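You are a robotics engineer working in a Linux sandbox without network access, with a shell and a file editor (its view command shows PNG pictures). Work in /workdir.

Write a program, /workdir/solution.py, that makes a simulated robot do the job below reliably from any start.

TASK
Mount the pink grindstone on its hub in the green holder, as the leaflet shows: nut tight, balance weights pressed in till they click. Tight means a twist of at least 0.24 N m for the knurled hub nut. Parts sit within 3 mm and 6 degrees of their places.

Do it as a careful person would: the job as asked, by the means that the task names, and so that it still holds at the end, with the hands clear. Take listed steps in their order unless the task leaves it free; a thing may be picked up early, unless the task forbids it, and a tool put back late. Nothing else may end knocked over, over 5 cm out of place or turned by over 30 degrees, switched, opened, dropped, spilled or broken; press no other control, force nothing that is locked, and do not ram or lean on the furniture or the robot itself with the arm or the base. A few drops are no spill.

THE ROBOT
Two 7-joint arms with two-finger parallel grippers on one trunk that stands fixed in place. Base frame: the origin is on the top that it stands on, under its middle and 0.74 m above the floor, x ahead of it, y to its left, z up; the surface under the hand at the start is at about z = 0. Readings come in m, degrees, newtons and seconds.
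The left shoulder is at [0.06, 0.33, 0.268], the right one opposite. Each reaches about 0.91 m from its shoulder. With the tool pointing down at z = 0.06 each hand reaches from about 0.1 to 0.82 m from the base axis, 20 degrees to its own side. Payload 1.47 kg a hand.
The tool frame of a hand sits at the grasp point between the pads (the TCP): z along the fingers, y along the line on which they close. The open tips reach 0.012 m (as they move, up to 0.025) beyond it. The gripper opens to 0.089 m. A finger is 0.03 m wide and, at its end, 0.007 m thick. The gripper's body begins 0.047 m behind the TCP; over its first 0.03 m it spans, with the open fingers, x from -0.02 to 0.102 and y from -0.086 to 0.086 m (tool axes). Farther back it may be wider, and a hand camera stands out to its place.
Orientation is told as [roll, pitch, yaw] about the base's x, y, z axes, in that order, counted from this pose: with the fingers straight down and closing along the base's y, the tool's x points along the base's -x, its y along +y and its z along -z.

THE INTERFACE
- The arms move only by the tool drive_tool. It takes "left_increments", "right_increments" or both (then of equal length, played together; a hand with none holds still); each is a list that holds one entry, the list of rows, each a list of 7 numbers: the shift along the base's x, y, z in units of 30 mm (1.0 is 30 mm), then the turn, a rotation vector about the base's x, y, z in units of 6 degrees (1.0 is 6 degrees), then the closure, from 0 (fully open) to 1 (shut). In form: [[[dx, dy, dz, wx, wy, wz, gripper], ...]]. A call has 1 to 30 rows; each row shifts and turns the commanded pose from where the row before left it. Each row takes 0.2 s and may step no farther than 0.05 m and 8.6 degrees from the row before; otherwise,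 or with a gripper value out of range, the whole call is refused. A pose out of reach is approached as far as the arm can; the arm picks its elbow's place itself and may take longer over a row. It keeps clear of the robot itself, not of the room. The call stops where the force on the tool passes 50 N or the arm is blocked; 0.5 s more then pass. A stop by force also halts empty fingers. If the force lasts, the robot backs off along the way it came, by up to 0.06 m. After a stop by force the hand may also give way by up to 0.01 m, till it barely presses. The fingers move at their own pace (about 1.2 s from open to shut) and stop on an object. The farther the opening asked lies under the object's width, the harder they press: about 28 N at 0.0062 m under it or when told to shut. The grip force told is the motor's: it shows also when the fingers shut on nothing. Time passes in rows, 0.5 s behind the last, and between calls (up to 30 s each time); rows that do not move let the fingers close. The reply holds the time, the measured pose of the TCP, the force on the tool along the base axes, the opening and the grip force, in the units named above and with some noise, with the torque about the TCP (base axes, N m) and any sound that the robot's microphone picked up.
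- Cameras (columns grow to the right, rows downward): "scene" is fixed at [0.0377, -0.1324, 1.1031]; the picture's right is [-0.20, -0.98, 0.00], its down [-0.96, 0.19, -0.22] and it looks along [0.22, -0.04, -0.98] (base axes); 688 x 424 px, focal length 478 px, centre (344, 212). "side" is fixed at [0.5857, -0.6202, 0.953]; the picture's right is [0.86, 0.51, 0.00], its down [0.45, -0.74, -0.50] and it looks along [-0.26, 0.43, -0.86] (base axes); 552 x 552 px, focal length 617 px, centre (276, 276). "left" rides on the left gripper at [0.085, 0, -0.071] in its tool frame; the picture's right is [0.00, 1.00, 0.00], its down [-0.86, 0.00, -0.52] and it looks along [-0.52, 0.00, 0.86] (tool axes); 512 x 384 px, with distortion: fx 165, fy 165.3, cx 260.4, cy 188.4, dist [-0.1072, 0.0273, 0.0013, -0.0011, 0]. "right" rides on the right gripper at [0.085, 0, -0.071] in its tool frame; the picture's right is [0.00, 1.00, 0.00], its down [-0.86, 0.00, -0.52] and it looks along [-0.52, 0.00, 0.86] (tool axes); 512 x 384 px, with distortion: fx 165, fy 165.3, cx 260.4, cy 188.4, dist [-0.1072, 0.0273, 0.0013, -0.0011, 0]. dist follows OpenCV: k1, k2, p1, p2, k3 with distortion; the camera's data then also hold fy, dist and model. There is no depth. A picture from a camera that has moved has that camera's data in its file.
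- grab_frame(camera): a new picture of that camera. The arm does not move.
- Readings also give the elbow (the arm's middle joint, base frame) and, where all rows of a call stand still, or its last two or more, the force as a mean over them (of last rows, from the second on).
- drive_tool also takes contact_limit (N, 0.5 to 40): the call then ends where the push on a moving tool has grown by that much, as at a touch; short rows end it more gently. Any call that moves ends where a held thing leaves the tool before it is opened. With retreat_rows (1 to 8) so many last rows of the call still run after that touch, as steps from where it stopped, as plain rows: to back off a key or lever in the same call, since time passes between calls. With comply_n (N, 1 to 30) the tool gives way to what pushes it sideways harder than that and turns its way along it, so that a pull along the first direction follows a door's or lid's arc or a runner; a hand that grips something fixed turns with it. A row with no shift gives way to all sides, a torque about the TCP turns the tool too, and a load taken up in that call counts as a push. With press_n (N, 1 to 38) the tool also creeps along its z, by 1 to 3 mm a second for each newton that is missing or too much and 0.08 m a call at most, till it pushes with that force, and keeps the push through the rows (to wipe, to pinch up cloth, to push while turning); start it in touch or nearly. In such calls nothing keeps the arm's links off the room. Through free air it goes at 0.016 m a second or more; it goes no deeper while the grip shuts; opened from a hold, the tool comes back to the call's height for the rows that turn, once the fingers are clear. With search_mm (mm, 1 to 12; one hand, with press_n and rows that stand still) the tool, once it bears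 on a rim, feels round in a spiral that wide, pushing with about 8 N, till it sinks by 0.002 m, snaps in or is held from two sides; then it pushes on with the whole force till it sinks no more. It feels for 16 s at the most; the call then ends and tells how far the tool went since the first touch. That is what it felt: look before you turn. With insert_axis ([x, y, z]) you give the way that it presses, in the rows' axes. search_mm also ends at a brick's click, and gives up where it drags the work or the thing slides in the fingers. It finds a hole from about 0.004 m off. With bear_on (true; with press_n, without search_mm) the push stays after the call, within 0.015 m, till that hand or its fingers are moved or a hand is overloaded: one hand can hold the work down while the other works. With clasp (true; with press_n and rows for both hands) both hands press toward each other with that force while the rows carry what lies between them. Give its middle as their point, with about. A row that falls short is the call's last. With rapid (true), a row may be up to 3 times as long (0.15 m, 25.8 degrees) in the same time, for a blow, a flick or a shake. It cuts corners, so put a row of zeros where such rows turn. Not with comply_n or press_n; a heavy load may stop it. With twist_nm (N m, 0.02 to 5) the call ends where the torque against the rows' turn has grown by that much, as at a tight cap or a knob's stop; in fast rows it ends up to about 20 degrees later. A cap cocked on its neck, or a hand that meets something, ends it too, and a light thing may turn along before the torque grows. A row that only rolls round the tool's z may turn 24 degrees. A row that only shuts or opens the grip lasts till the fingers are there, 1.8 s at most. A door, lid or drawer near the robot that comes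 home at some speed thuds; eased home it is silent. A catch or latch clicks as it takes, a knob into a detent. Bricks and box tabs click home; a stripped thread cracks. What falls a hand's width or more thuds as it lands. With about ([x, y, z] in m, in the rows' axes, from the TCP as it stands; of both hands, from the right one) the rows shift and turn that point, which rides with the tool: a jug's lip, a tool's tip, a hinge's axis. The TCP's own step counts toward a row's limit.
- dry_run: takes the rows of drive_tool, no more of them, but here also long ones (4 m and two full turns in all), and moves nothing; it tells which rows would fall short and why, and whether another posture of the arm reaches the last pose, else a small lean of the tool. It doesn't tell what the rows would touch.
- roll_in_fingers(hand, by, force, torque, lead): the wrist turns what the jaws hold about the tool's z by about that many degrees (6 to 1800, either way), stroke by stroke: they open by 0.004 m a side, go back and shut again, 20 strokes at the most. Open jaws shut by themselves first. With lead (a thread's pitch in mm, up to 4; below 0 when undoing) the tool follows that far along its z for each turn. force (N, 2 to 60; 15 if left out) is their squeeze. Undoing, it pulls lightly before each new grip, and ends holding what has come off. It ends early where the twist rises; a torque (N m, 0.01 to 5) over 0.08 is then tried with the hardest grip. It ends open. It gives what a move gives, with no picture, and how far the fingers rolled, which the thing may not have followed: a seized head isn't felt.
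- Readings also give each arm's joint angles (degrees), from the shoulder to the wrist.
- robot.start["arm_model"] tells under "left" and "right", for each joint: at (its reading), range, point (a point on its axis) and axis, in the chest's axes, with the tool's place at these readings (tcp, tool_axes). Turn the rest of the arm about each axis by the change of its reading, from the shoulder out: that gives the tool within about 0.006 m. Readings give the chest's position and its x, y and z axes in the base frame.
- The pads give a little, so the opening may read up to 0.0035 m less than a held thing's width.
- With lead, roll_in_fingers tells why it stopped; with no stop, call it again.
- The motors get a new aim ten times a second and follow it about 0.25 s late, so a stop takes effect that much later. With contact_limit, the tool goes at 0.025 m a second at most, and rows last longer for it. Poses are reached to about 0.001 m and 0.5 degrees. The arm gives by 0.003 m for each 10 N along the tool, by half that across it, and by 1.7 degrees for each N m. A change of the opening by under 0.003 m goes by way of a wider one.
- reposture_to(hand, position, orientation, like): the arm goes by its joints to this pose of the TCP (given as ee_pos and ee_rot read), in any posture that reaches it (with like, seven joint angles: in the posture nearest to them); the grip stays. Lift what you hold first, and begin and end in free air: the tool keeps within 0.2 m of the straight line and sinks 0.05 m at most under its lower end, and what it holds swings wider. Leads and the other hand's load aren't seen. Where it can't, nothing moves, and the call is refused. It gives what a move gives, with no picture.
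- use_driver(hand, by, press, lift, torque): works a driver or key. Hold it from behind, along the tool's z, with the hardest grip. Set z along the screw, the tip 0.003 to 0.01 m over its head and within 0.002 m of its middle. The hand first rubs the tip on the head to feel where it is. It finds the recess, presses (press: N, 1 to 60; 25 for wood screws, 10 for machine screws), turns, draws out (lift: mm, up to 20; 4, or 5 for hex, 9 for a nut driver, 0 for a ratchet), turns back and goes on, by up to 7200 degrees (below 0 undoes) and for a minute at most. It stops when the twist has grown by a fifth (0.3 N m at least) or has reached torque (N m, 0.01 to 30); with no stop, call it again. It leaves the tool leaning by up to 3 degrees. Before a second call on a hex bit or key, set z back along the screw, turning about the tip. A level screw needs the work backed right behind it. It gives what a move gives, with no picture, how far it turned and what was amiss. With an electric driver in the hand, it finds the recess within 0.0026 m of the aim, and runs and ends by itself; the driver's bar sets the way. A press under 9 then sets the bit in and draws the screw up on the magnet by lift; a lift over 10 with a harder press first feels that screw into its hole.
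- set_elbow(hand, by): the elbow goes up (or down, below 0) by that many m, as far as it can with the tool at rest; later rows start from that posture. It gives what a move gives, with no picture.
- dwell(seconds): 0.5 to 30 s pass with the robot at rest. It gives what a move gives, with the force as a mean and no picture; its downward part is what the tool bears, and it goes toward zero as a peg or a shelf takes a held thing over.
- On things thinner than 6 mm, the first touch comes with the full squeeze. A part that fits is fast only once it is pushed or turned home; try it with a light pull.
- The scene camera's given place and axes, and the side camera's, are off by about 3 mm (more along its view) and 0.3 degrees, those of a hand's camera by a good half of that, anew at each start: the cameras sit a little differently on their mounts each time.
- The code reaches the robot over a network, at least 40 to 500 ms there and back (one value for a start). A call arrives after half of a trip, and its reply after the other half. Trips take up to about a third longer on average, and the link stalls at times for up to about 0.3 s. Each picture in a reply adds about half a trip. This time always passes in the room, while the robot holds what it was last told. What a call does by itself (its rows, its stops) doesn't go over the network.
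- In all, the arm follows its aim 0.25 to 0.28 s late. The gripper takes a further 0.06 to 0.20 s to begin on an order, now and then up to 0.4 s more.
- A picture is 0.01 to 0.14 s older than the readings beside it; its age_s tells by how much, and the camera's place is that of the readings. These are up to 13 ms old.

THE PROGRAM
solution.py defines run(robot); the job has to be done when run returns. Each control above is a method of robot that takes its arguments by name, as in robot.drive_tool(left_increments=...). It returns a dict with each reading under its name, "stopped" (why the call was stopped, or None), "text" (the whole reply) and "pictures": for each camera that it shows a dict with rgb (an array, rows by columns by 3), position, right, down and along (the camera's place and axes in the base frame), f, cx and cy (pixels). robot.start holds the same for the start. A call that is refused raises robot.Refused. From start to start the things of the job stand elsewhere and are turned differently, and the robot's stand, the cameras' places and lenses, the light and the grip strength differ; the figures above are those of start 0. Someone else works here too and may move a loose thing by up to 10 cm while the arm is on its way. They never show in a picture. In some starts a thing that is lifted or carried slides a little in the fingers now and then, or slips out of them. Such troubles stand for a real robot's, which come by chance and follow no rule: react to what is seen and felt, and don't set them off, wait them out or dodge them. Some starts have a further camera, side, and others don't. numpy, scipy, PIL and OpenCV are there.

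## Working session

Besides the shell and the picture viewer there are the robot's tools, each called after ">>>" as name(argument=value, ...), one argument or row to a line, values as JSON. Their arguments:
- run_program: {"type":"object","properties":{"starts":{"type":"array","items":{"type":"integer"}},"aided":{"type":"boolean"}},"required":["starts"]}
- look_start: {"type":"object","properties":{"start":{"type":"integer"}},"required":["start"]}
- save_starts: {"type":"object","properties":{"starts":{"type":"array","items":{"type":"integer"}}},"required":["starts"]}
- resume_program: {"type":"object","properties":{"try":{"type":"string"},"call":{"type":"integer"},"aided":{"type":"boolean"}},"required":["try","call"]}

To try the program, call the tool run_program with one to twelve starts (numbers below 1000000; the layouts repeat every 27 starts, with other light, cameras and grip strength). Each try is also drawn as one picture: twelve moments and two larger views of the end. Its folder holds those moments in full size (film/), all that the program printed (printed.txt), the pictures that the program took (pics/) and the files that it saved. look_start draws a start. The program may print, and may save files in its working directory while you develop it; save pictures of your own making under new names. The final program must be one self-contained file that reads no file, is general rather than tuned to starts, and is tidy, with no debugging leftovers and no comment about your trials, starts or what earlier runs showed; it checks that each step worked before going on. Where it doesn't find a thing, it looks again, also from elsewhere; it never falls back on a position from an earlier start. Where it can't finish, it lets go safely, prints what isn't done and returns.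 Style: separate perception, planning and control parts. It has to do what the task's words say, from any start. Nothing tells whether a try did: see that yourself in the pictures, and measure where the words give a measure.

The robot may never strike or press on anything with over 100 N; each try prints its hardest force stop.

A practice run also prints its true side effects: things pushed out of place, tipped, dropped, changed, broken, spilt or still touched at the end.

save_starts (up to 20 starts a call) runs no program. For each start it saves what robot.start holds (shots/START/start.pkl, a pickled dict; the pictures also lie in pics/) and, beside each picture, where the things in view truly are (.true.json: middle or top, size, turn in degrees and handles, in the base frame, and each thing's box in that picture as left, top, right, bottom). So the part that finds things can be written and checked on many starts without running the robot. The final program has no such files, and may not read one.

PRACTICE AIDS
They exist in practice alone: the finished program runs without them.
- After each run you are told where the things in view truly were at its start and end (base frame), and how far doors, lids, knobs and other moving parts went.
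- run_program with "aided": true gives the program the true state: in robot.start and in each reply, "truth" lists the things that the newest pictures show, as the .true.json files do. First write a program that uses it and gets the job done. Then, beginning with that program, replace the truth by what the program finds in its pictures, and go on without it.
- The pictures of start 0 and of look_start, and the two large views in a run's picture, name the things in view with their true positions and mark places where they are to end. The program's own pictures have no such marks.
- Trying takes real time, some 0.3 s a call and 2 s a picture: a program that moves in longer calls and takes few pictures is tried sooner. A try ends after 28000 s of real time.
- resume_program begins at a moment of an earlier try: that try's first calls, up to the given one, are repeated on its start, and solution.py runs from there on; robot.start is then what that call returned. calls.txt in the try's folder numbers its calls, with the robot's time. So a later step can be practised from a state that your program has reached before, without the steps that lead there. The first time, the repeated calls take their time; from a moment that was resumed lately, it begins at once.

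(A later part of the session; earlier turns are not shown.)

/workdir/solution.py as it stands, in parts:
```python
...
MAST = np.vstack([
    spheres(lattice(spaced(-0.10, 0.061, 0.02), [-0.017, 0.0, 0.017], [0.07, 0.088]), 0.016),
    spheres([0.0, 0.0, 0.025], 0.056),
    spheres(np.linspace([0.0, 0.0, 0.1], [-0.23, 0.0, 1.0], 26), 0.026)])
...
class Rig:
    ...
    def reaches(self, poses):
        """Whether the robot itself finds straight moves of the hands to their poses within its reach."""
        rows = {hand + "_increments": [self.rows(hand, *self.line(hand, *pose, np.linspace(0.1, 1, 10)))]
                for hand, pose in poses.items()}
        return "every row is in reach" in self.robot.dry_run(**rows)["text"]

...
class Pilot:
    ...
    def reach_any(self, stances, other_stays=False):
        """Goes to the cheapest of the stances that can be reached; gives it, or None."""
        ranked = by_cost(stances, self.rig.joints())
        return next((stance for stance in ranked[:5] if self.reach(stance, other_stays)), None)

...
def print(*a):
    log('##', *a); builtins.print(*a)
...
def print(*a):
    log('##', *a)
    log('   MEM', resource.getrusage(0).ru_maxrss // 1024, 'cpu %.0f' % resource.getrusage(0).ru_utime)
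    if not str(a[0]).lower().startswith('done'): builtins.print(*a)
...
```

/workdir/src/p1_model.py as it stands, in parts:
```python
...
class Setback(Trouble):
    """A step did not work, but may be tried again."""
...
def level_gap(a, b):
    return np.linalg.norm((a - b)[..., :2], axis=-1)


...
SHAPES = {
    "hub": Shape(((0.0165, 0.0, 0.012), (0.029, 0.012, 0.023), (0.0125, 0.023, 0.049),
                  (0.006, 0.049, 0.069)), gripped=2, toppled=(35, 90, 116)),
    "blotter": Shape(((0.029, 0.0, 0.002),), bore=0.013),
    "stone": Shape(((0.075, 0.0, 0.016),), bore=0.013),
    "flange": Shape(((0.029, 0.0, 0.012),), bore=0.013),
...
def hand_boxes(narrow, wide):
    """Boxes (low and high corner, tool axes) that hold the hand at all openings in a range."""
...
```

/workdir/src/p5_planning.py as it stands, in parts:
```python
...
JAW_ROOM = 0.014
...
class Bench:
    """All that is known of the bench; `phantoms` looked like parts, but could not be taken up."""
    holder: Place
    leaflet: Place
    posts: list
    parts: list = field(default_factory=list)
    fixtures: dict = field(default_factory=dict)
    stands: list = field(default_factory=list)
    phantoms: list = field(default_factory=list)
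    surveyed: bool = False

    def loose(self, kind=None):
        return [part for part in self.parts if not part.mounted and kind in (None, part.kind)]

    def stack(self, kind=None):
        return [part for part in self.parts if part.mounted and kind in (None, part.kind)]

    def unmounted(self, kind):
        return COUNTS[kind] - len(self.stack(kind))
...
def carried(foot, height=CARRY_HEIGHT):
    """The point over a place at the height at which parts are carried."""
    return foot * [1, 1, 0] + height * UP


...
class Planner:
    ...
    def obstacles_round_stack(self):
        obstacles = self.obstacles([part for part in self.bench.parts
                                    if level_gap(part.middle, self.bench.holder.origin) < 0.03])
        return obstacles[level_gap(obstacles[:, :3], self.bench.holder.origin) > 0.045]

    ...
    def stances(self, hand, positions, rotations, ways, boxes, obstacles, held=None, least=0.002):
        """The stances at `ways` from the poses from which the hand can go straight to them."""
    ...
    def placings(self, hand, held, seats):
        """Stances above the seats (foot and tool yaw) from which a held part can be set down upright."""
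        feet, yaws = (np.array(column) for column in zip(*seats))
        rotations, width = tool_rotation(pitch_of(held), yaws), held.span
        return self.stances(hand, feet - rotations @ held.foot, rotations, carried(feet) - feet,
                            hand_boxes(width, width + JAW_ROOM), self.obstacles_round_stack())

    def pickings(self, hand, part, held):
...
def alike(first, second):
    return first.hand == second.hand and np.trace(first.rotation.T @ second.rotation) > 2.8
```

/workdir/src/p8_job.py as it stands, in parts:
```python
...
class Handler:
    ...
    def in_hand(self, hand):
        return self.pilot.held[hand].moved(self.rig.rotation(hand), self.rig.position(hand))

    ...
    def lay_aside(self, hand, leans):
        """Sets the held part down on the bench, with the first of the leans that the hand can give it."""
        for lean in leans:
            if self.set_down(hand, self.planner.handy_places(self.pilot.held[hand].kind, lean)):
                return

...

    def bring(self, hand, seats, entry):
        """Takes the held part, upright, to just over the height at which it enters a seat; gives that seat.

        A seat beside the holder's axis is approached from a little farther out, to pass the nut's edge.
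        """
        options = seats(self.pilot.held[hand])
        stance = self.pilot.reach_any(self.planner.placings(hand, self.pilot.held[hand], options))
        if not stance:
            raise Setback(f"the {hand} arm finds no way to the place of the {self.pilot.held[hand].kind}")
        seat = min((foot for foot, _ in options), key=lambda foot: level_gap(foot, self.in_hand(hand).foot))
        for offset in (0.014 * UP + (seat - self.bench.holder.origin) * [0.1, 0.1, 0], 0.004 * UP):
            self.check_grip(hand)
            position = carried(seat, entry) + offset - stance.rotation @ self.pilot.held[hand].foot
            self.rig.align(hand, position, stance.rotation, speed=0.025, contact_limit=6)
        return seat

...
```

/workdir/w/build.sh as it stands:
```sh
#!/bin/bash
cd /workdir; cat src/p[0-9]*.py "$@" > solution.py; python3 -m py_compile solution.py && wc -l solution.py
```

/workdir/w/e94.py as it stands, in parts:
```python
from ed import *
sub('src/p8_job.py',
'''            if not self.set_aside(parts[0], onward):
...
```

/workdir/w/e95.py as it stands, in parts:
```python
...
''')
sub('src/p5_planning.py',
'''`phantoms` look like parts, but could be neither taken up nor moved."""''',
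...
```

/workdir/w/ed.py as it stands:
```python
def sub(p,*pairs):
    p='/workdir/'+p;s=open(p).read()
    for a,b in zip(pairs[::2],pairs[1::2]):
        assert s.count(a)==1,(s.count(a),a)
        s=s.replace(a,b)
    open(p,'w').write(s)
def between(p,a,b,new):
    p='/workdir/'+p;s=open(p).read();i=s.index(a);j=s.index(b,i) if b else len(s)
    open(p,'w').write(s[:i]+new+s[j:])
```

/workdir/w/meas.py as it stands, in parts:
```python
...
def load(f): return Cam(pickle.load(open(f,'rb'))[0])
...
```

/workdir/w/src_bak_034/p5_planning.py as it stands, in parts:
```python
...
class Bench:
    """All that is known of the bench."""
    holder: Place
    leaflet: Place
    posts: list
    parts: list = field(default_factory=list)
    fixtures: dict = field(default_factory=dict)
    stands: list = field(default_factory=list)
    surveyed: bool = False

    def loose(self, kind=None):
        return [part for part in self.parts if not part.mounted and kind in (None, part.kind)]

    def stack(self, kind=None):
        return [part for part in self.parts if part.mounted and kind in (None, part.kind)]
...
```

```bash
cd /workdir && cat w/dbg.py w/trace.py; grep -n -i "out of reach\|leant\|Setback\|Done" runs/050_start165/log.txt | cut -c1-260 | head -60
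```

```text
# ---- development wrapper ----
import pickle, time, traceback, builtins
np.set_printoptions(precision=4, suppress=True, linewidth=220)
DBG = {'n': 0, 'calls': 0, 'truth': {}, 'tag': '', 'cpu': time.process_time()}
def log(*a):
    with open('log.txt', 'a') as f: builtins.print(*a, file=f)
def print(*a):
    log('##', *a); builtins.print(*a)
_call, _view = Rig.call, Rig.view
def _where():
    return '/'.join(f.name for f in traceback.extract_stack() if f.name not in ('run', '<module>', '_dview', '_where', 'look', '<listcomp>', '<lambda>', '_w', 'main', '_dcall') and 'solution' in f.filename)
def _dcall(self, control, **a):
    cpu = time.process_time() - DBG['cpu']
    if cpu > 3: log('   cpu %.1f' % cpu)
    try:
        r = _call(self, control, **a)
    except self.robot.Refused as e:
        log('   REFUSED', control, a if control != 'drive_tool' else '', str(e)[:300]); raise
    finally: DBG['cpu'] = time.process_time()
    DBG['calls'] += 1
    if control == 'grab_frame':
        DBG['truth'] = r.get('truth')
        return r
    hs = [h for h in HANDS if h + '_increments' in a or a.get('hand') == h]
    if hs: DBG['hs'] = hs
    for h in DBG.get('hs', []):
        log(f"   {r['time_s']:6.1f} {control[:5]} {h[0]}", ' '.join(f'{k}={v}' for k, v in a.items() if not k.endswith('ments') and k not in ('hand', 'position', 'orientation', 'like', 'about', 'insert_axis', 'seconds')),
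              (np.array(r[h + '_ee_pos']) * 1000).round(1), r[h + '_ee_rot'], 'F', r[h + '_contact_force'], 'Mz', r[h + '_moment'][2], 'w', r[h + '_gripper_width'], r[h + '_gripper_force'],
              ('dq%.0f' % np.abs(np.array(a['like']) - r[h + '_joint angles']).max()) if 'like' in a else '', 'STOP ' + r['stopped'][:160] if r['stopped'] else '')
    for l in r['text'].split('\n'):
        if l and not l.startswith(('left_', 'right_', 'chest', 'time_s', 'stopped')) and 'joints allow' not in l: log('      >', l[:250])
    return r
def _dview(self, camera, picture):
    v = _view(self, camera, picture)
    truth = DBG['truth'] if DBG['calls'] else self.robot.start.get('truth')
    v.id = DBG['n']; DBG['n'] += 1; v.truth = truth
    p = {k: x for k, x in picture.items() if k != 'rgb'}; p['png'] = cv2.imencode('.png', picture['rgb'])[1].tobytes()
    p['position'] = v.given_origin; p.update(zip(CAMERA_AXES, v.given_axes))
    tag = DBG['tag'] or _where()
    pickle.dump(dict(camera=camera, picture=p, links=v.links, hands=v.hands, colour=v.bench_colour, error=self.mount_errors.get(camera), truth=truth, tag=tag, time=self.state['time_s']), open(f'v{v.id:03d}.pkl', 'wb'))
    log(f'   view {v.id} {camera} {tag}')
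    return v
Rig.call, Rig.view = _dcall, _dview
KIND = {'wheel hub': 'hub', 'blue card blotter': 'blotter', 'pink grindstone': 'stone', 'outer flange': 'flange', 'knurled hub nut': 'nut', 'brass balance weight': 'weight'}
def truepart(t):
    k = KIND[t['name']]; c = np.array(t['centre'])
    if t['tilt'] > 45:
        ax = heading(float(t['yaw']) - 90); return Part(k, c - ax * SHAPES[k].height / 2, ax)
    return Part(k, np.array([c[0], c[1], t['foot_top_z'][0]]))

def _tr(kind, near):
    T = [t for t in DBG['truth'] or [] if KIND.get(t['name']) == kind]
    if not T: return ''
    t = min(T, key=lambda t: np.linalg.norm(t['centre'] - near))
    return f"ERR {((near - t['centre']) * 1000).round(1)} tilt {t['tilt']} yaw {t['yaw']}"
def _ps(p): return f"{p.kind} {(p.foot * 1000).round(1)} ax {np.degrees(p.axis[:2]).round(1)}"
def _wrapfit(name):
    f = globals()[name]
    def _w(*a, **k):
        r = f(*a, **k)
        who = traceback.extract_stack()[-2].name
        if who not in ('find_parts', 'fit_resting', 'fit_held', 'fit_stacked') and not (who in ('strayed', '<listcomp>') and r[1] > 0.8 * LEAST_SUPPORT[r[0].kind]):
            log('   FIT', who, _ps(r[0]), 's%.2f' % r[1], _tr(r[0].kind, r[0].middle))
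        return r
    globals()[name] = _w
for _n in ('fit_resting', 'fit_held', 'fit_stacked', 'fit_part'): _wrapfit(_n)
def _show(x):
    if isinstance(x, Part): return _ps(x)
    if isinstance(x, Stance): return f"{x.hand} {(x.position * 1000).round()} yaw {wrap(azimuth(x.rotation[:, 1]) - 90):.0f} pitch {np.degrees(np.arctan2(x.rotation[2, 0], -x.rotation[2, 2])):.0f} c{x.cost:.1f}"
    if isinstance(x, (list, tuple)): return '[' + '; '.join(map(_show, x)) + ']'
    if isinstance(x, View): return 'v%d' % x.id
    if isinstance(x, (float, np.floating)): return '%.4f' % x
    return str(x) if isinstance(x, (str, int, bool, np.bool_, np.ndarray, Cradle, type(None))) else '.'
def _wrapm(cls, name, before=True):
    f = getattr(cls, name) if cls else globals()[name]
    def _w(*a, **k):
        if before: log('>>', name, _show(a[1:]))
        r = f(*a, **k)
        if r is not None: log('<<', name, _show(r))
        return r
    setattr(cls, name, _w) if cls else globals().__setitem__(name, _w)
for _c, _ns in ((Handler, 'grasp set_aside nudge release press'), (Rig, 'feel_way'), (Scout, 'search_near search_bench'), (Bench, 'note'), (StoneBearer, 'take'), (Job, 'inspect inspect_weight inspect_nut press_home')):
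    for _n in _ns.split(): _wrapm(_c, _n)
for _c, _ns in ((Handler, 'rise'), (None, 'find_holes')):
    for _n in _ns.split(): _wrapm(_c, _n, False)
_cal = calibrate
def calibrate(views, holder):
    r = _cal(views, holder); log('CALIB', r)
    pickle.dump(dict(holder=(r[0].origin, r[0].yaw), errors=r[1]), open('calib.pkl', 'wb'))
    return r
_conf = Scout.confirm
def _w(part, views):
    log('   SHARE', part.kind, '%.2f' % share_in_sight(views, part)); return _conf(part, views)
Scout.confirm = staticmethod(_w)
_cg = Handler.check_grip
def _w(self, hand):
    h = self.pilot.held[hand]; _cg(self, hand); g = self.pilot.held[hand]
    log('   HELD', h.kind, 'moved', ((g.middle - h.middle) * 1000).round(1), 'pitch %.1f -> %.1f' % (pitch_of(h), pitch_of(g)), 'before:', _tr(h.kind, h.moved(self.rig.rotation(hand), self.rig.position(hand)).middle))
Handler.check_grip = _w
import resource
def print(*a):
    log('##', *a)
    log('   MEM', resource.getrusage(0).ru_maxrss // 1024, 'cpu %.0f' % resource.getrusage(0).ru_utime)
    if not str(a[0]).lower().startswith('done'): builtins.print(*a)
_run = run
def run(robot):
    try: _run(robot)
    except Exception:
        log(traceback.format_exc()); builtins.print('CRASH', traceback.format_exc().splitlines()[-1])
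106:## Done: hub into the holder.
175:## Done: first blotter on.
265:## Done: stone on.
316:## Done: second blotter on.
368:## Done: outer flange on.
421:## Done: nut on the stud.
451:## Done: nut tight.
482:## Setback: the weight is no longer where it was seen.
509:      > left hand out of reach, approached as far as the arm can: row 3 (row 3: the arm would meet the other arm; short by 0.004 m and 0.0 degrees)
511:      > left hand out of reach, approached as far as the arm can: row 2 (row 2: the arm would meet the other arm; short by 0.004 m and 0.0 degrees)
513:      > left hand out of reach, approached as far as the arm can: row 2 (row 2: the arm would meet the other arm; short by 0.004 m and 0.0 degrees)
519:      > left hand out of reach, approached as far as the arm can: row 3 (row 3: the arm would meet the other arm; short by 0.006 m and 0.0 degrees)
521:      > left hand out of reach, approached as far as the arm can: row 2 (row 2: the arm would meet the other arm; short by 0.005 m and 0.0 degrees)
523:      > left hand out of reach, approached as far as the arm can: row 2 (row 2: the arm would meet the other arm; short by 0.004 m and 0.0 degrees)
528:      > left hand out of reach, approached as far as the arm can: row 3 (row 3: the arm would meet the robot's body; short by 0.0 m and 0.0 degrees)
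530:      > the left wrist leant on something, up to 14 N
551:      > left hand out of reach, approached as far as the arm can: row 1, 3 (row 1: the arm would meet the robot's body; short by 0.0 m and 0.0 degrees)
604:## Setback: the weight did not go into its hole.
640:      > left hand out of reach, approached as far as the arm can: row 4 (row 4: the arm would meet the robot's body; short by 0.006 m and 0.0 degrees)
642:      > left hand out of reach, approached as far as the arm can: row 2 (row 2: the arm would meet the other arm; short by 0.005 m and 0.0 degrees)
644:      > left hand out of reach, approached as far as the arm can: row 2 (row 2: the arm would meet the other arm; short by 0.004 m and 0.0 degrees)
650:      > left hand out of reach, approached as far as the arm can: row 3 (row 3: the arm would meet the robot's body; short by 0.005 m and 0.0 degrees)
652:      > left hand out of reach, approached as far as the arm can: row 2 (row 2: the arm would meet the robot's body; short by 0.004 m and 0.0 degrees)
654:      > left hand out of reach, approached as far as the arm can: row 2 (row 2: the arm would meet the robot's body; short by 0.004 m and 0.0 degrees)
659:      > left hand out of reach, approached as far as the arm can: row 1, 2, 3 (row 1: the arm would meet the robot's body; short by 0.0 m and 0.0 degrees)
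661:      > the right upper arm leant on something, up to 13 N
666:      > left hand out of reach, approached as far as the arm can: row 2 (row 2: the arm would meet the robot's body; short by 0.005 m and 0.0 degrees)
745:## Done: first weight in.
797:## Done: second weight in.
860:      > left hand out of reach, approached as far as the arm can: row 3 (row 3: the arm would meet the other arm; short by 0.006 m and 0.0 degrees)
862:      > left hand out of reach, approached as far as the arm can: row 3 (row 3: the arm would meet the other arm; short by 0.006 m and 0.0 degrees)
864:      > left hand out of reach, approached as far as the arm can: row 2 (row 2: the arm would meet the other arm; short by 0.004 m and 0.0 degrees)
870:      > left hand out of reach, approached as far as the arm can: row 2 (row 2: the arm would meet the other arm; short by 0.004 m and 0.0 degrees)
872:      > left hand out of reach, approached as far as the arm can: row 2 (row 2: the arm would meet the other arm; short by 0.004 m and 0.0 degrees)
874:      > left hand out of reach, approached as far as the arm can: row 2 (row 2: the arm would meet the other arm; short by 0.004 m and 0.0 degrees)
879:      > left hand out of reach, approached as far as the arm can: row 1, 2, 3 (row 1: the arm would meet the robot's body; short by 0.0 m and 0.0 degrees)
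888:      > left hand out of reach, approached as far as the arm can: row 5 (row 5: the arm would meet the robot's body; short by 0.004 m and 0.0 degrees)
896:      > left hand out of reach, approached as far as the arm can: row 2 (row 2: the arm would meet the robot's body; short by 0.004 m and 0.0 degrees)
898:      > left hand out of reach, approached as far as the arm can: row 2 (row 2: the arm would meet the robot's body; short by 0.004 m and 0.0 degrees)
900:      > left hand out of reach, approached as far as the arm can: row 2 (row 2: the arm would meet the robot's body; short by 0.004 m and 0.0 degrees)
905:      > left hand out of reach, approached as far as the arm can: row 1, 2, 3 (row 1: the arm would meet the robot's body; short by 0.0 m and 0.0 degrees)
915:      > left hand out of reach, approached as far as the arm can: row 4 (row 4: the arm would meet the other arm; short by 0.005 m and 0.0 degrees)
917:      > left hand out of reach, approached as far as the arm can: row 2 (row 2: the arm would meet the other arm; short by 0.005 m and 0.0 degrees)
919:      > left hand out of reach, approached as far as the arm can: row 2 (row 2: the arm would meet the other arm; short by 0.003 m and 0.0 degrees)
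925:      > left hand out of reach, approached as far as the arm can: row 2 (row 2: the arm would meet the other arm; short by 0.006 m and 0.0 degrees)
927:      > left hand out of reach, approached as far as the arm can: row 2 (row 2: the arm would meet the other arm; short by 0.004 m and 0.0 degrees)
929:      > left hand out of reach, approached as far as the arm can: row 2 (row 2: the arm would meet the other arm; short by 0.004 m and 0.0 degrees)
934:      > left hand out of reach, approached as far as the arm can: row 1, 3 (row 1: the arm would meet the robot's body; short by 0.0 m and 0.0 degrees)
966:## Setback: the weight did not go into its hole.
991:      > left hand out of reach, approached as far as the arm can: row 3 (row 3: the arm would meet the other arm; short by 0.003 m and 0.0 degrees)
993:      > left hand out of reach, approached as far as the arm can: row 2 (row 2: the arm would meet the other arm; short by 0.005 m and 0.0 degrees)
995:      > left hand out of reach, approached as far as the arm can: row 2 (row 2: the arm would meet the other arm; short by 0.005 m and 0.0 degrees)
1001:      > left hand out of reach, approached as far as the arm can: row 2 (row 2: the arm would meet the other arm; short by 0.005 m and 0.0 degrees)
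1003:      > left hand out of reach, approached as far as the arm can: row 2 (row 2: the arm would meet the other arm; short by 0.004 m and 0.0 degrees)
1005:      > left hand out of reach, approached as far as the arm can: row 2 (row 2: the arm would meet the other arm; short by 0.005 m and 0.0 degrees)
1010:      > left hand out of reach, approached as far as the arm can: row 1, 2, 3 (row 1: the arm would meet the robot's body; short by 0.0 m and 0.0 degrees)
1019:      > left hand out of reach, approached as far as the arm can: row 5 (row 5: the arm would meet the other arm; short by 0.005 m and 0.0 degrees)
1021:      > left hand out of reach, approached as far as the arm can: row 2 (row 2: the arm would meet the other arm; short by 0.003 m and 0.0 degrees)
1023:      > left hand out of reach, approached as far as the arm can: row 2 (row 2: the arm would meet the other arm; short by 0.003 m and 0.0 degrees)
1029:      > left hand out of reach, approached as far as the arm can: row 2 (row 2: the arm would meet the other arm; short by 0.004 m and 0.0 degrees)
```

```bash
cd /workdir && sed -n 451,560p runs/050_start165/log.txt | cut -c1-230
```

```text
## Done: nut tight.
   MEM 289 cpu 40
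    586.1 drive l  [377.6 -65.3 153.8] [0.0, 0.1, -19.6] F [0.2, 0.1, 0.4] Mz -0.03 w 0.0256 0.1  
    588.0 repos l  [ 193.9 -112.3  158.4] [-0.2, 0.0, 14.8] F [-0.2, -0.1, -0.1] Mz 0.01 w 0.0256 0.0 dq11 
>> grasp [weight [ 184.3 -115.1    0. ] ax [0. 0.]; left [ 194. -112.  158.] yaw 15 pitch 0 c0.0; weight [10.5  0.  35.4] ax [0. 0.]]
    589.1 dwell l  [ 194.4 -112.5  158.4] [-0.2, 0.0, 14.8] F [1.0, -0.5, 0.0] Mz -0.04 w 0.0256 0.0  
   view 65 left persist/mount_weight/fetch/take_up/grasp
   SHARE weight 1.00
   FIT confirm weight [ 183.3 -115.5    0. ] ax [0. 0.] s0.77 ERR [-0.7 -0.5 -0.5] tilt 0 yaw 120.0
    591.2 drive l  [ 193.3 -111.2   66.2] [0.1, 0.0, 15.0] F [0.4, 0.5, -0.4] Mz 0.01 w 0.0256 0.1  
    592.3 dwell l  [ 193.3 -111.4   66.4] [0.0, 0.0, 15.0] F [0.6, 0.1, 0.4] Mz 0.01 w 0.0256 0.1  
   view 66 left persist/mount_weight/fetch/take_up/grasp
   SHARE weight 1.00
   FIT confirm weight [ 183.8 -118.2    0. ] ax [0. 0.] s0.09 ERR [83.8  5.8  5.5] tilt 90 yaw 96.0
    594.4 drive l  [ 194.8 -113.9  157.6] [0.0, 0.0, 15.0] F [-0.6, -1.2, -0.5] Mz 0.0 w 0.0256 0.1  
   SHARE weight 1.00
   FIT confirm weight [ 183.8 -118.2    0. ] ax [0. 0.] s0.09 ERR [83.8  5.8  5.5] tilt 90 yaw 96.0
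>> search_near [[ 0.1833 -0.1155  0.0115]]
    595.7 repos l  [280.4   3.9 161.6] [0.0, 5.2, 29.9] F [0.1, 0.0, -0.5] Mz -0.01 w 0.0256 0.0 dq3 
    596.8 dwell l  [280.5   3.9 161.7] [0.0, 5.1, 29.8] F [0.7, 0.4, 0.0] Mz -0.01 w 0.0256 0.0  
   view 67 left persist/mount_weight/fetch/take_up/grasp/expect/lose/search_for/search_near/look_from
    598.8 repos l  [174.8 -94.3 162.1] [0.1, 5.2, 15.1] F [0.5, 0.0, -0.7] Mz -0.03 w 0.0256 0.0 dq14 
    599.9 dwell l  [175.1 -94.5 162. ] [0.1, 5.2, 15.1] F [-0.4, 0.1, -0.6] Mz 0.01 w 0.0256 0.0  
   view 68 left persist/mount_weight/fetch/take_up/grasp/expect/lose/search_for/search_near/look_from
    602.0 repos l  [ 279.7 -156.3  162.5] [-0.2, 5.1, 30.0] F [0.5, 0.0, -0.1] Mz -0.01 w 0.0256 0.0 dq3 
    603.1 dwell l  [ 279.7 -156.2  162.4] [-0.2, 5.1, 30.0] F [-1.1, -0.1, 0.4] Mz 0.0 w 0.0256 0.0  
   view 69 left persist/mount_weight/fetch/take_up/grasp/expect/lose/search_for/search_near/look_from
   FIT fit_fallen weight [242.  -13.4   6. ] ax [ 8.1 56.7] s0.47 ERR [ 0.7  2.9 -6. ] tilt 0 yaw 71.0
   FIT fit_fallen weight [  88.2 -124.9    6. ] ax [57.1  4.7] s0.61 ERR [-0.4  0.1  0. ] tilt 90 yaw 96.0
   FIT fit_fallen weight [ 319.6 -199.3    6. ] ax [ 20.3 -53.6] s0.37 ERR [-22.3 139.9  -6. ] tilt 0 yaw 64.0
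>> note [[weight [242.8  -5.4   0. ] ax [0. 0.]; weight [  88.2 -124.9    6. ] ax [57.1  4.7]]]
## Setback: the weight is no longer where it was seen.
   MEM 289 cpu 42
    607.8 repos l  [ 228.6 -113.6  146.7] [0.1, 45.0, 5.1] F [-1.1, -0.6, 0.5] Mz 0.0 w 0.0256 0.0 dq1 
>> grasp [weight [  88.2 -124.9    6. ] ax [57.1  4.7]; left [ 229. -113.  147.] yaw 5 pitch 45 c0.8; weight [ 0.4  0.  33.8] ax [-40.5   0. ]]
    608.8 dwell l  [ 228.5 -113.6  146.8] [0.1, 45.0, 5.1] F [0.5, 1.1, -0.1] Mz 0.01 w 0.0256 0.1  
   view 70 left persist/mount_weight/fetch/take_up/grasp
   SHARE weight 1.00
   FIT confirm weight [  88.4 -125.4    6. ] ax [56.9  6.3] s0.65 ERR [-0.1 -0.2  0. ] tilt 90 yaw 96.0
    611.4 drive l  [ 131.3 -121.    48.8] [0.2, 45.1, 4.6] F [0.6, -0.5, -0.3] Mz 0.02 w 0.0256 0.1  
    612.5 dwell l  [ 131.6 -121.    49. ] [0.2, 45.0, 4.6] F [0.7, -0.5, 0.2] Mz -0.02 w 0.0256 0.1  
   view 71 left persist/mount_weight/fetch/take_up/grasp
   SHARE weight 1.00
   FIT confirm weight [  87.8 -125.1    6. ] ax [57.   6.2] s0.63 ERR [-0.8  0.1  0. ] tilt 90 yaw 96.0
    614.9 drive l contact_limit=5 [ 110.2 -124.1   28.5] [-0.5, 45.0, 4.5] F [0.0, -0.3, 0.3] Mz 0.03 w 0.0256 0.1  
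    616.0 drive l contact_limit=5 [ 112.3 -122.6   28.6] [0.2, 45.1, 5.0] F [0.5, 0.4, -0.5] Mz -0.04 w 0.0256 0.1  
    617.2 drive l contact_limit=5 [ 112.4 -123.2   30.1] [0.2, 45.1, 4.5] F [-0.2, -0.7, -0.4] Mz 0.01 w 0.0256 0.0  
    618.6 drive l  [ 112.4 -123.2   30.1] [0.2, 45.1, 4.5] F [-1.0, -0.4, 0.2] Mz 0.0 w 0.0123 21.6  
    620.0 drive l  [ 112.3 -123.2   37.4] [0.1, 45.1, 4.5] F [-0.2, 0.1, -0.1] Mz -0.02 w 0.0123 21.3  
    622.7 drive l  [ 229.3 -113.5  147.7] [0.0, 44.8, 4.6] F [0.9, -0.3, 0.2] Mz 0.0 w 0.0123 21.4  
<< grasp True
    625.7 repos l  [288.  -94.1 197.3] [-0.2, -45.1, 24.5] F [0.4, -0.7, -0.3] Mz 0.01 w 0.0123 21.3 dq2 
    626.6 repos l  [288.1 -94.3 147.1] [-0.1, -45.1, 24.5] F [0.3, -0.6, -0.5] Mz -0.02 w 0.0123 21.4 dq2 
    627.6 dwell l  [288.1 -94.3 147.5] [-0.1, -45.1, 24.5] F [-0.7, -0.2, -0.3] Mz 0.0 w 0.0123 20.3  
   view 72 left persist/mount_weight/bring/check_grip
   FIT check_grip weight [310.1 -84.3 122.9] ax [-0.1  0. ] s0.46 ERR [ 0.1 -0.3 -0.6] tilt 1 yaw 136.0
   HELD weight moved [ 0.  0. -0.] pitch -45.0 -> -45.0 before: ERR [ 0.1 -0.3 -0.6] tilt 1 yaw 136.0
    629.0 drive l contact_limit=6 [287.7 -93.7 139.8] [-0.2, -45.1, 24.5] F [0.1, -0.7, -0.3] Mz -0.03 w 0.0123 20.7  
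      > left hand out of reach, approached as far as the arm can: row 3 (row 3: the arm would meet the other arm; short by 0.004 m and 0.0 degrees)
    629.9 drive l contact_limit=6 [287.4 -94.  139.9] [-0.1, -45.1, 24.5] F [-0.3, 0.0, -0.2] Mz 0.01 w 0.0123 21.0  
      > left hand out of reach, approached as far as the arm can: row 2 (row 2: the arm would meet the other arm; short by 0.004 m and 0.0 degrees)
    630.9 drive l contact_limit=6 [287.4 -94.  140. ] [-0.1, -45.1, 24.5] F [-0.3, 0.4, -0.2] Mz 0.02 w 0.0123 21.2  
      > left hand out of reach, approached as far as the arm can: row 2 (row 2: the arm would meet the other arm; short by 0.004 m and 0.0 degrees)
    632.0 dwell l  [287.4 -94.  139.9] [-0.1, -45.1, 24.5] F [0.1, 0.5, -0.8] Mz -0.05 w 0.0123 21.0  
   view 73 left persist/mount_weight/bring/check_grip
   FIT check_grip weight [309.4 -84.  115.3] ax [-0.1  0. ] s0.50 ERR [ 0.4 -0.  -0.2] tilt 1 yaw 136.0
   HELD weight moved [-0. -0. -0.] pitch -45.0 -> -45.0 before: ERR [ 0.4 -0.  -0.2] tilt 1 yaw 136.0
    633.9 drive l contact_limit=6 [288.1 -93.7 132.9] [-0.1, -45.1, 24.5] F [-0.4, -1.4, 0.2] Mz -0.03 w 0.0123 21.3  
      > left hand out of reach, approached as far as the arm can: row 3 (row 3: the arm would meet the other arm; short by 0.006 m and 0.0 degrees)
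    634.9 drive l contact_limit=6 [288.2 -93.7 132.9] [-0.1, -45.1, 24.5] F [-0.6, -0.2, -0.2] Mz -0.01 w 0.0123 21.9  
      > left hand out of reach, approached as far as the arm can: row 2 (row 2: the arm would meet the other arm; short by 0.005 m and 0.0 degrees)
    635.9 drive l contact_limit=6 [288.2 -93.7 132.9] [-0.1, -45.1, 24.5] F [-0.4, 0.7, 0.5] Mz 0.01 w 0.0123 20.6  
      > left hand out of reach, approached as far as the arm can: row 2 (row 2: the arm would meet the other arm; short by 0.004 m and 0.0 degrees)
<< rise 0.0293
    640.6 drive l contact_limit=10 [288.9 -92.2 121.4] [-0.1, -45.1, 24.5] F [-0.7, -0.1, 0.1] Mz -0.02 w 0.0123 21.3  
<< rise 0.0178
    659.2 drive l press_n=10 search_mm=3 [286.5 -90.6 106.7] [-0.2, -45.2, 22.5] F [-2.5, -1.1, 8.2] Mz -0.01 w 0.0123 21.9  
      > left hand out of reach, approached as far as the arm can: row 3 (row 3: the arm would meet the robot's body; short by 0.0 m and 0.0 degrees)
      > the left tool went since the first touch: [-0.0023, 0.0013, -0.0035]
      > the left wrist leant on something, up to 14 N
<< rise 0.0032
    662.0 drive l  [287.8 -87.3 143.1] [-0.2, -44.8, 21.8] F [-1.2, -0.6, -1.0] Mz 0.02 w 0.0117 21.6  
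    663.1 repos l  [287.7 -93.9 147.6] [-0.2, -45.2, 24.6] F [0.1, 0.2, -0.5] Mz 0.02 w 0.0117 21.8 dq1 
    664.1 dwell l  [288.3 -93.6 147.9] [-0.3, -45.2, 24.7] F [0.7, 0.2, 0.3] Mz -0.03 w 0.0117 21.5  
   view 74 left persist/mount_weight/bring/check_grip
   FIT check_grip weight [310.8 -84.5 111.5] ax [-0.3  0.1] s0.46 ERR [  1.7   0.5 -16. ] tilt 0 yaw 147.0
   HELD weight moved [ 8.4 -0.9  8.3] pitch -45.0 -> -45.0 before: ERR [ 1.3  1.4 -4.1] tilt 0 yaw 147.0
    667.1 drive l contact_limit=6 [285.7 -94.9 138.1] [0.3, -45.1, 24.3] F [0.1, 0.8, -0.3] Mz 0.01 w 0.0117 21.2  
    668.3 drive l contact_limit=6 [286.3 -93.2 137.2] [0.3, -44.6, 24.3] F [1.1, -0.4, -0.9] Mz -0.03 w 0.0117 21.2  
    669.5 drive l contact_limit=6 [285.2 -93.6 136.9] [-0.4, -45.1, 24.8] F [-0.3, 0.4, 0.3] Mz -0.02 w 0.0117 21.6  
    670.5 dwell l  [285.2 -93.7 137. ] [-0.4, -45.1, 24.8] F [0.6, 0.7, 0.2] Mz -0.04 w 0.0117 21.2  
   view 75 left persist/mount_weight/bring/check_grip
   FIT check_grip weight [307.4 -84.1  99.5] ax [-0.2  0.2] s0.39 ERR [  1.3  -0.  -17. ] tilt 0 yaw 147.0
   HELD weight moved [0.7 0.7 0.7] pitch -45.0 -> -45.0 before: ERR [  1.6  -0.6 -15.9] tilt 0 yaw 147.0
    672.0 drive l contact_limit=6 [288.8 -93.8 128.2] [0.4, -45.0, 24.2] F [0.3, -0.3, -0.7] Mz 0.01 w 0.0117 21.3  
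    673.2 drive l contact_limit=6 [288.7 -94.  127.7] [-0.3, -45.0, 24.7] F [0.4, 0.4, 0.4] Mz 0.0 w 0.0117 21.6  
<< rise 0.0112
    675.8 drive l contact_limit=10 [288.6 -94.2 127.5] [-0.3, -45.0, 24.7] F [-0.2, -0.4, 0.2] Mz 0.0 w 0.0117 21.4  
<< rise 0.0110
    688.4 drive l press_n=10 search_mm=4 [288.2 -94.5 121.5] [-0.3, -45.0, 24.7] F [0.9, 0.3, -0.2] Mz 0.0 w 0.0117 21.8  
      > left hand out of reach, approached as far as the arm can: row 1, 3 (row 1: the arm would meet the robot's body; short by 0.0 m and 0.0 degrees)
<< rise 0.0050
    690.9 drive l  [288.9 -95.  160.6] [-0.4, -45.0, 24.7] F [-0.3, 0.0, 0.3] Mz -0.03 w 0.0117 21.6  
   REFUSED reposture_to {'hand': 'left', 'position': [0.027006846243283242, 0.1427865269276805, 0.388], 'orientation': [0.0, 0.0, 80.0], 'like': [99.99832248932837, -53.32406701920595, 0.0009092014384456609, 130.8423534431442, 0.0
    692.2 repos l  [288.5 -95.  210.2] [-0.3, -45.0, 24.6] F [0.2, -0.1, 0.0] Mz -0.03 w 0.0117 21.2 dq1 
    694.8 repos l  [106.5  63.9 308.2] [0.0, -0.2, 99.9] F [-0.2, -0.7, -0.3] Mz -0.02 w 0.0117 21.3 dq2 
    697.1 repos l  [330.4 -77.  160.6] [0.0, -44.9, 84.6] F [-0.1, -0.3, 0.1] Mz 0.06 w 0.0117 21.5 dq1 
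    698.2 dwell l  [329.6 -77.3 160.7] [0.1, -44.9, 84.6] F [0.3, -0.7, -0.8] Mz -0.01 w 0.0117 21.4  
   view 76 left persist/mount_weight/bring/check_grip
   FIT check_grip weight [332.  -53.4 123.2] ax [0.1 0.1] s0.45 ERR [  0.    1.6 -16.3] tilt 1 yaw -153.0
```

```bash
cd /workdir && grep -l "out of reach" runs/04[4-9]*/log.txt runs/050*/log.txt 2>/dev/null | while read f; do echo "$f $(grep -c 'out of reach' $f) leant $(grep -c leant $f)"; done; echo; grep -l "leant" runs/04[4-9]*/log.txt runs/050*/log.txt; ls runs/050_start165 | head -20; ls runs/050_start165/film; df -h /workdir | tail -1
```

```text
runs/049_start155/log.txt 1 leant 0
runs/050_start165/log.txt 126 leant 3
runs/050_start172/log.txt 2 leant 0
runs/050_start173/log.txt 1 leant 0

runs/050_start165/log.txt
calib.pkl
calls.txt
film
film.png
log.txt
pics
printed.txt
solution.py
v000.pkl
v001.pkl
v002.pkl
v003.pkl
v004.pkl
v005.pkl
v006.pkl
v007.pkl
v008.pkl
v009.pkl
v010.pkl
v011.pkl
00_0s.png
01_73s.png
02_106s.png
03_168s.png
04_264s.png
05_367s.png
06_664s.png
07_880s.png
08_1048s.png
09_1325s.png
10_1579s.png
11_1936s.png
/dev/vda        252G   14G   68G  17% /
```

View /workdir/runs/050_start165/film/06_664s.png

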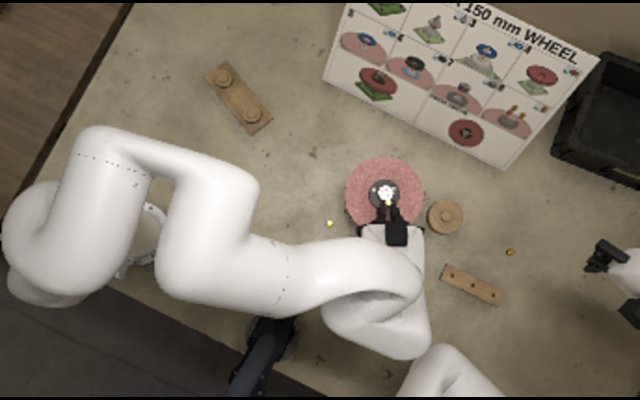

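```bash
cd /workdir && grep -n " r " runs/050_start165/log.txt | awk -F: '$1<700' | tail -8 | cut -c1-200; cat > w/t96.py <<'E'
import sys,pickle,numpy as np
sys.path.insert(0,'/workdir')
from solution import *
np.set_printoptions(precision=3,suppress=True,linewidth=200)
v=pickle.load(open('/workdir/runs/050_start165/v073.pkl','rb'))
L=v['links']; print(len(L),len(MAST))
print(L[len(MAST):])
for h in v['hands']: print(h[0],h[1])
E
python3 w/t96.py
```

```text
257:    265.4 repos r  [358.4 -95.4 154.6] [0.0, 0.0, -35.3] F [0.1, -1.3, -0.4] Mz 0.0 w 0.0848 0.1 dq1 
258:    266.5 dwell r  [358.5 -95.3 154.4] [-0.1, 0.1, -35.3] F [-1.0, -0.8, 0.7] Mz -0.01 w 0.0848 0.1  
260:    271.7 repos r  [290.  -47.  153.9] [-0.1, 0.0, 114.5] F [-1.1, 0.0, -0.7] Mz 0.0 w 0.0848 0.1 dq3 
261:    272.7 dwell r  [290.1 -47.  153.9] [-0.1, 0.0, 114.6] F [0.5, -0.1, 0.4] Mz -0.01 w 0.0848 0.1  
286:    294.4 repos r  [ 314.1 -422.2  308. ] [-0.3, 0.2, 160.1] F [-0.4, -0.3, 0.0] Mz -0.03 w 0.0848 0.1 dq1 
693:    870.3 drive r  [ 313.8 -422.7  308. ] [-0.2, 0.1, 160.1] F [0.0, -0.5, -0.4] Mz 0.01 w 0.0256 0.1  
694:    871.7 repos r  [ 357.  -350.8  158. ] [0.4, -0.3, 180.0] F [0.2, 0.0, 1.5] Mz -0.03 w 0.0256 0.1 dq0 
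696:    872.8 dwell r  [ 356.8 -350.7  158.2] [0.3, -0.1, 179.9] F [0.5, -0.7, -0.3] Mz -0.02 w 0.0256 0.1  
131 87
[[ 0.06   0.33   0.     0.066]
 [ 0.06   0.33   0.034  0.056]
 [ 0.06   0.33   0.067  0.056]
 [ 0.06   0.33   0.101  0.056]
 [ 0.06   0.33   0.134  0.056]
 [ 0.06   0.33   0.168  0.056]
 [ 0.06   0.33   0.201  0.06 ]
 [ 0.06   0.33   0.235  0.075]
 [ 0.06   0.33   0.268  0.09 ]
 [ 0.065  0.303  0.321  0.08 ]
 [ 0.07   0.276  0.374  0.08 ]
 [ 0.076  0.25   0.427  0.08 ]
 [ 0.081  0.223  0.48   0.08 ]
 [ 0.086  0.196  0.533  0.08 ]
 [ 0.095  0.147  0.502  0.08 ]
 [ 0.103  0.097  0.472  0.075]
 [ 0.112  0.048  0.442  0.065]
 [ 0.12  -0.001  0.411  0.06 ]
 [ 0.129 -0.05   0.381  0.06 ]
 [ 0.138 -0.1    0.35   0.07 ]
 [ 0.164 -0.119  0.298  0.07 ]
 [ 0.191 -0.138  0.246  0.05 ]
 [ 0.06  -0.33   0.     0.066]
 [ 0.06  -0.33   0.034  0.056]
 [ 0.06  -0.33   0.067  0.056]
 [ 0.06  -0.33   0.101  0.056]
 [ 0.06  -0.33   0.134  0.056]
 [ 0.06  -0.33   0.168  0.056]
 [ 0.06  -0.33   0.201  0.06 ]
 [ 0.06  -0.33   0.235  0.075]
 [ 0.06  -0.33   0.268  0.09 ]
 [ 0.031 -0.32   0.319  0.08 ]
 [ 0.001 -0.31   0.369  0.08 ]
 [-0.028 -0.299  0.42   0.08 ]
 [-0.058 -0.289  0.471  0.08 ]
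 [-0.087 -0.279  0.522  0.08 ]
 [-0.032 -0.299  0.527  0.08 ]
 [ 0.023 -0.319  0.533  0.075]
 [ 0.077 -0.338  0.538  0.065]
 [ 0.132 -0.358  0.544  0.06 ]
 [ 0.187 -0.378  0.55   0.06 ]
 [ 0.242 -0.398  0.555  0.07 ]
 [ 0.278 -0.411  0.507  0.07 ]
 [ 0.314 -0.423  0.458  0.05 ]]
[ 0.287 -0.094  0.14 ] [[-0.642 -0.414  0.645]
 [-0.293  0.91   0.292]
 [-0.708 -0.001 -0.706]]
[ 0.314 -0.423  0.308] [[ 0.94  -0.34   0.003]
 [-0.34  -0.94   0.003]
 [ 0.002 -0.003 -1.   ]]
```

```bash
cd /workdir && grep -h -B3 "out of reach" runs/050_start172/log.txt runs/050_start173/log.txt runs/049_start155/log.txt | cut -c1-220; cat > w/e96.py <<'E'
from ed import *
sub('src/p5_planning.py',
'''    """All that is known of the bench; `phantoms` looked like parts, but could not be taken up."""
''','''    """All that is known of the bench.

    `phantoms` looked like parts, but could not be taken up. `barred` are stances over the holder
    from which the robot has found that it cannot go down.
    """
''',
'''    phantoms: list = field(default_factory=list)
''','''    phantoms: list = field(default_factory=list)
    barred: list = field(default_factory=list)
''',
'''        return self.stances(hand, feet - rotations @ held.foot, rotations, carried(feet) - feet,
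                            hand_boxes(width, width + JAW_ROOM), self.obstacles_round_stack())
''','''        stances = self.stances(hand, feet - rotations @ held.foot, rotations, carried(feet) - feet,
                               hand_boxes(width, width + JAW_ROOM), self.obstacles_round_stack())
        return [stance for stance in stances if not any(alike(stance, bad) for bad in self.bench.barred)]
''')
sub('src/p8_job.py',
'''    def bring(self, hand, seats, entry):
''','''    def come_over(self, hand, seats):
        """Takes the held part over one of the seats to which the arm can go down; gives the stance and that seat."""
        held = self.pilot.held[hand]
        while stance := self.pilot.reach_any(self.planner.placings(hand, held, seats)):
            seat = min((foot for foot, _ in seats), key=partial(level_gap, self.in_hand(hand).foot))
            if self.rig.reaches({hand: (seat - stance.rotation @ held.foot, stance.rotation)}):
                return stance, seat
            self.bench.barred.append(stance)
        if level_gap(self.in_hand(hand).foot, self.bench.holder.origin) < SHAPES["flange"].radius:
            self.lay_aside(hand, (0,))
        raise Setback(f"the {hand} arm finds no way to the place of the {held.kind}")

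    def bring(self, hand, seats, entry):
''',
'''        options = seats(self.pilot.held[hand])
        stance = self.pilot.reach_any(self.planner.placings(hand, self.pilot.held[hand], options))
        if not stance:
            raise Setback(f"the {hand} arm finds no way to the place of the {self.pilot.held[hand].kind}")
        seat = min((foot for foot, _ in options), key=lambda foot: level_gap(foot, self.in_hand(hand).foot))
''','''        stance, seat = self.come_over(hand, seats(self.pilot.held[hand]))
''')
E
cd w && python3 e96.py && cd .. && sed -n 1,148p src/p1_model.py; head -c 600 runs/050_start165/printed.txt; tail -30 runs/050_start165/solution.py | head -5; grep -c FAKE runs/050_start165/solution.py
```

```text
   REFUSED reposture_to {'hand': 'left', 'position': [0.046567585427648245, -0.1436443933943299, 0.155893543838812], 'orientation': [0.0, 14.999999999999996, 14.999999999999998], 'like': [84.84340554770151, 4.12204465438
>> feel_way [left [  47. -144.  156.] yaw 15 pitch 15 c1.2]
    405.2 drive l contact_limit=10 [ 115.1 -138.5  180. ] [1.9, 10.1, 35.7] F [0.2, 0.0, 0.2] Mz 0.0 w 0.0434 0.0  
      > left hand out of reach, approached as far as the arm can: row 22 (row 22: the arm would meet the other arm; short by 0.005 m and 1.0 degrees)
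    406.2 drive l contact_limit=10 [ 115.1 -138.6  180.3] [1.9, 10.1, 35.7] F [-0.1, -0.6, -0.2] Mz -0.04 w 0.0434 0.1  
      > left hand out of reach, approached as far as the arm can: row 1 (row 1: the arm would meet the other arm; short by 0.004 m and 1.0 degrees)
--
    360.6 drive l  [ 236.1 -213.3   23.6] [0.0, -0.2, 15.0] F [1.1, 0.9, 0.1] Mz 0.03 w 0.057 26.7  
    362.2 drive l  [ 236.  -213.8   31.4] [0.1, -0.2, 15.0] F [-0.4, 0.0, -1.7] Mz -0.01 w 0.057 27.9  
    364.3 drive l  [ 235.3 -213.5  144.4] [0.1, -0.2, 15.0] F [0.3, -0.4, -2.0] Mz -0.04 w 0.057 27.5  
      > left hand out of reach, approached as far as the arm can: row 7 (row 7: the arm would meet the other arm; short by 0.003 m and 0.0 degrees)
--
     86.4 drive l contact_limit=10 [ 87.2 -31.7 266.6] [5.0, 6.0, 75.0] F [-0.2, 0.0, 0.3] Mz -0.01 w 0.0387 0.1  
     93.0 drive l contact_limit=10 [  70.4 -113.8  204.4] [2.5, 13.4, 52.3] F [-0.2, 0.9, 0.5] Mz 0.0 w 0.0384 0.0  
     95.7 drive l contact_limit=10 [  68.5 -133.7  183.7] [0.7, 14.7, 46.2] F [0.4, -0.3, -0.3] Mz 0.0 w 0.0391 0.1  
      > left hand out of reach, approached as far as the arm can: row 10 (row 10: the arm would meet the other arm; short by 0.003 m and 1.0 degrees)
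"""Mounts a grindstone on its hub in the holder, in the order of the leaflet:
hub, blotter, stone, blotter, outer flange, nut, three balance weights.

The file has five parts: model, perception, planning, control and the job itself.
Lengths are in metres and angles in degrees, in the robot's base frame unless said otherwise.
"""
import contextlib
import itertools
from dataclasses import dataclass, field, replace
from functools import cache, partial

import cv2
import numpy as np
from scipy import ndimage
from scipy.optimize import least_squares
from scipy.spatial.distance import cdist
from scipy.spatial.transform import Rotation

# ======================================================================================
# Model: the parts, the bench and the robot
# ======================================================================================

HANDS = ("left", "right")
UP = np.array([0.0, 0.0, 1.0])
TOOL_DOWN = np.diag([-1.0, 1.0, -1.0])


class Trouble(Exception):
    """The job cannot go on; the message tells what was seen or felt."""


class Setback(Trouble):
    """A step did not work, but may be tried again."""


def unit(vectors):
    return vectors / np.maximum(np.linalg.norm(vectors, axis=-1, keepdims=True), 1e-12)


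def heading(angle):
    """Level unit vector(s) at an angle from the base's x."""
    angle = np.radians(angle)
    return np.stack([np.cos(angle), np.sin(angle), np.zeros_like(angle)], axis=-1)


def azimuth(vector):
    return np.degrees(np.arctan2(vector[..., 1], vector[..., 0]))


def wrap(angle, period=360.0):
    return (angle + period / 2) % period - period / 2


def turn(vector):
    """Rotation matrix of a rotation vector."""
    return Rotation.from_rotvec(np.array(vector, float), degrees=True).as_matrix()


def tool_rotation(pitch, yaw):
    """Tool axes with a level closing line; a positive pitch raises the hand's camera."""
    return turn(np.multiply.outer(yaw, UP)) @ turn([0, pitch, 0]) @ TOOL_DOWN


def level_gap(a, b):
    return np.linalg.norm((a - b)[..., :2], axis=-1)


def lattice(*ranges):
    """All combinations of the values given for each coordinate, one to a row."""
    return np.stack(np.meshgrid(*ranges, indexing="ij"), axis=-1).reshape(-1, len(ranges))


def spaced(low, high, step):
    return np.linspace(low, high, int(np.ceil((high - low) / step - 1e-9)) + 1)


def other(hand):
    return HANDS[1 - HANDS.index(hand)]


@dataclass(frozen=True)
class Shape:
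    """A turned part: its sections as (radius, bottom, top) from the foot up, and its bore's radius.

    `gripped` is the section that the fingers hold; `toppled` are the leans at which it rests if it falls over.
    """
    sections: tuple
    bore: float = 0.0
    gripped: int = 0
    toppled: tuple = ()

    @property
    def radius(self):
        return max(section[0] for section in self.sections)

    @property
    def height(self):
        return self.sections[-1][2]

    @property
    def grip_width(self):
        return 2 * self.sections[self.gripped][0]

    def rest_height(self, lean):
        """How high the middle of the foot is over the lowest point."""
        sine, cosine = np.sin(np.radians(lean)), np.cos(np.radians(lean))
        return max(radius * sine - height * cosine for radius, *ends in self.sections for height in ends)


SHAPES = {
    "hub": Shape(((0.0165, 0.0, 0.012), (0.029, 0.012, 0.023), (0.0125, 0.023, 0.049),
                  (0.006, 0.049, 0.069)), gripped=2, toppled=(35, 90, 116)),
    "blotter": Shape(((0.029, 0.0, 0.002),), bore=0.013),
    "stone": Shape(((0.075, 0.0, 0.016),), bore=0.013),
    "flange": Shape(((0.029, 0.0, 0.012),), bore=0.013),
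    "nut": Shape(((0.0145, 0.0, 0.018),), bore=0.0063, toppled=(90,)),
    "weight": Shape(((0.003, 0.0, 0.006), (0.006, 0.006, 0.023)), gripped=1, toppled=(90,)),
}
COUNTS = {"stone": 1, "blotter": 2, "flange": 1, "hub": 1, "nut": 1, "weight": 3}
STAND_HEIGHTS = {"stone": 0.030, "blotter": 0.020}

PLATE_HALF, PLATE_TOP = 0.055, 0.010
COLLAR_HALF, COLLAR_TOP = 0.0282, 0.044
HOLE_CIRCLE = 0.022
THREAD_LEAD_MM = 1.75

# Heights of the parts' feet in the finished stack.
HUB_SEAT, LOWER_BLOTTER_SEAT, STONE_SEAT, UPPER_BLOTTER_SEAT = 0.032, 0.055, 0.057, 0.073
FLANGE_SEAT, NUT_SEAT, NUT_START, WEIGHT_SEAT = 0.0743, 0.0863, 0.096, 0.079
SPIGOT_TOP, STUD_TOP = (HUB_SEAT + section[2] for section in SHAPES["hub"].sections[2:])

LEAFLET_WIDTH, LEAFLET_LENGTH, LEAFLET_SLOPE = 0.42, 0.305, 60.5
# The bench top around the holder: towards the wall behind the leaflet, and to the left.
BENCH_DEPTH, BENCH_WIDTH = (-0.38, 0.45), (-0.60, 0.64)


@dataclass(eq=False)
class Part:
    """Where a part is believed to be: the middle of its foot and its axis from there.

    `span` is its width between the fingers that hold it.
    """
    kind: str
    foot: np.ndarray
    axis: np.ndarray = field(default_factory=UP.copy)
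    mounted: bool = False
    span: float = 0.0

Setback: the weight is no longer where it was seen.
Setback: the weight did not go into its hole.
Setback: the weight did not go into its hole.
Setback: the weight did not go into its hole.
Setback: the weight did not go into its hole.
Setback: the weight did not go into its hole.
Setback: the weight did not go into its hole.
        return r
    setattr(cls, name, _w) if cls else globals().__setitem__(name, _w)
for _c, _ns in ((Handler, 'grasp set_aside nudge release press'), (Rig, 'feel_way'), (Scout, 'search_near search_bench'), (Bench, 'note'), (StoneBearer, 'take'), (Job, 'inspect inspect_weight inspect_nut press_home')):
    for _n in _ns.split(): _wrapm(_c, _n)
for _c, _ns in ((Handler, 'rise'), (None, 'find_holes')):
0
```

```bash
cd /workdir && w/build.sh w/dbg.py w/trace.py && awk 'length>120' src/*.py
```

```text
2676 solution.py
```

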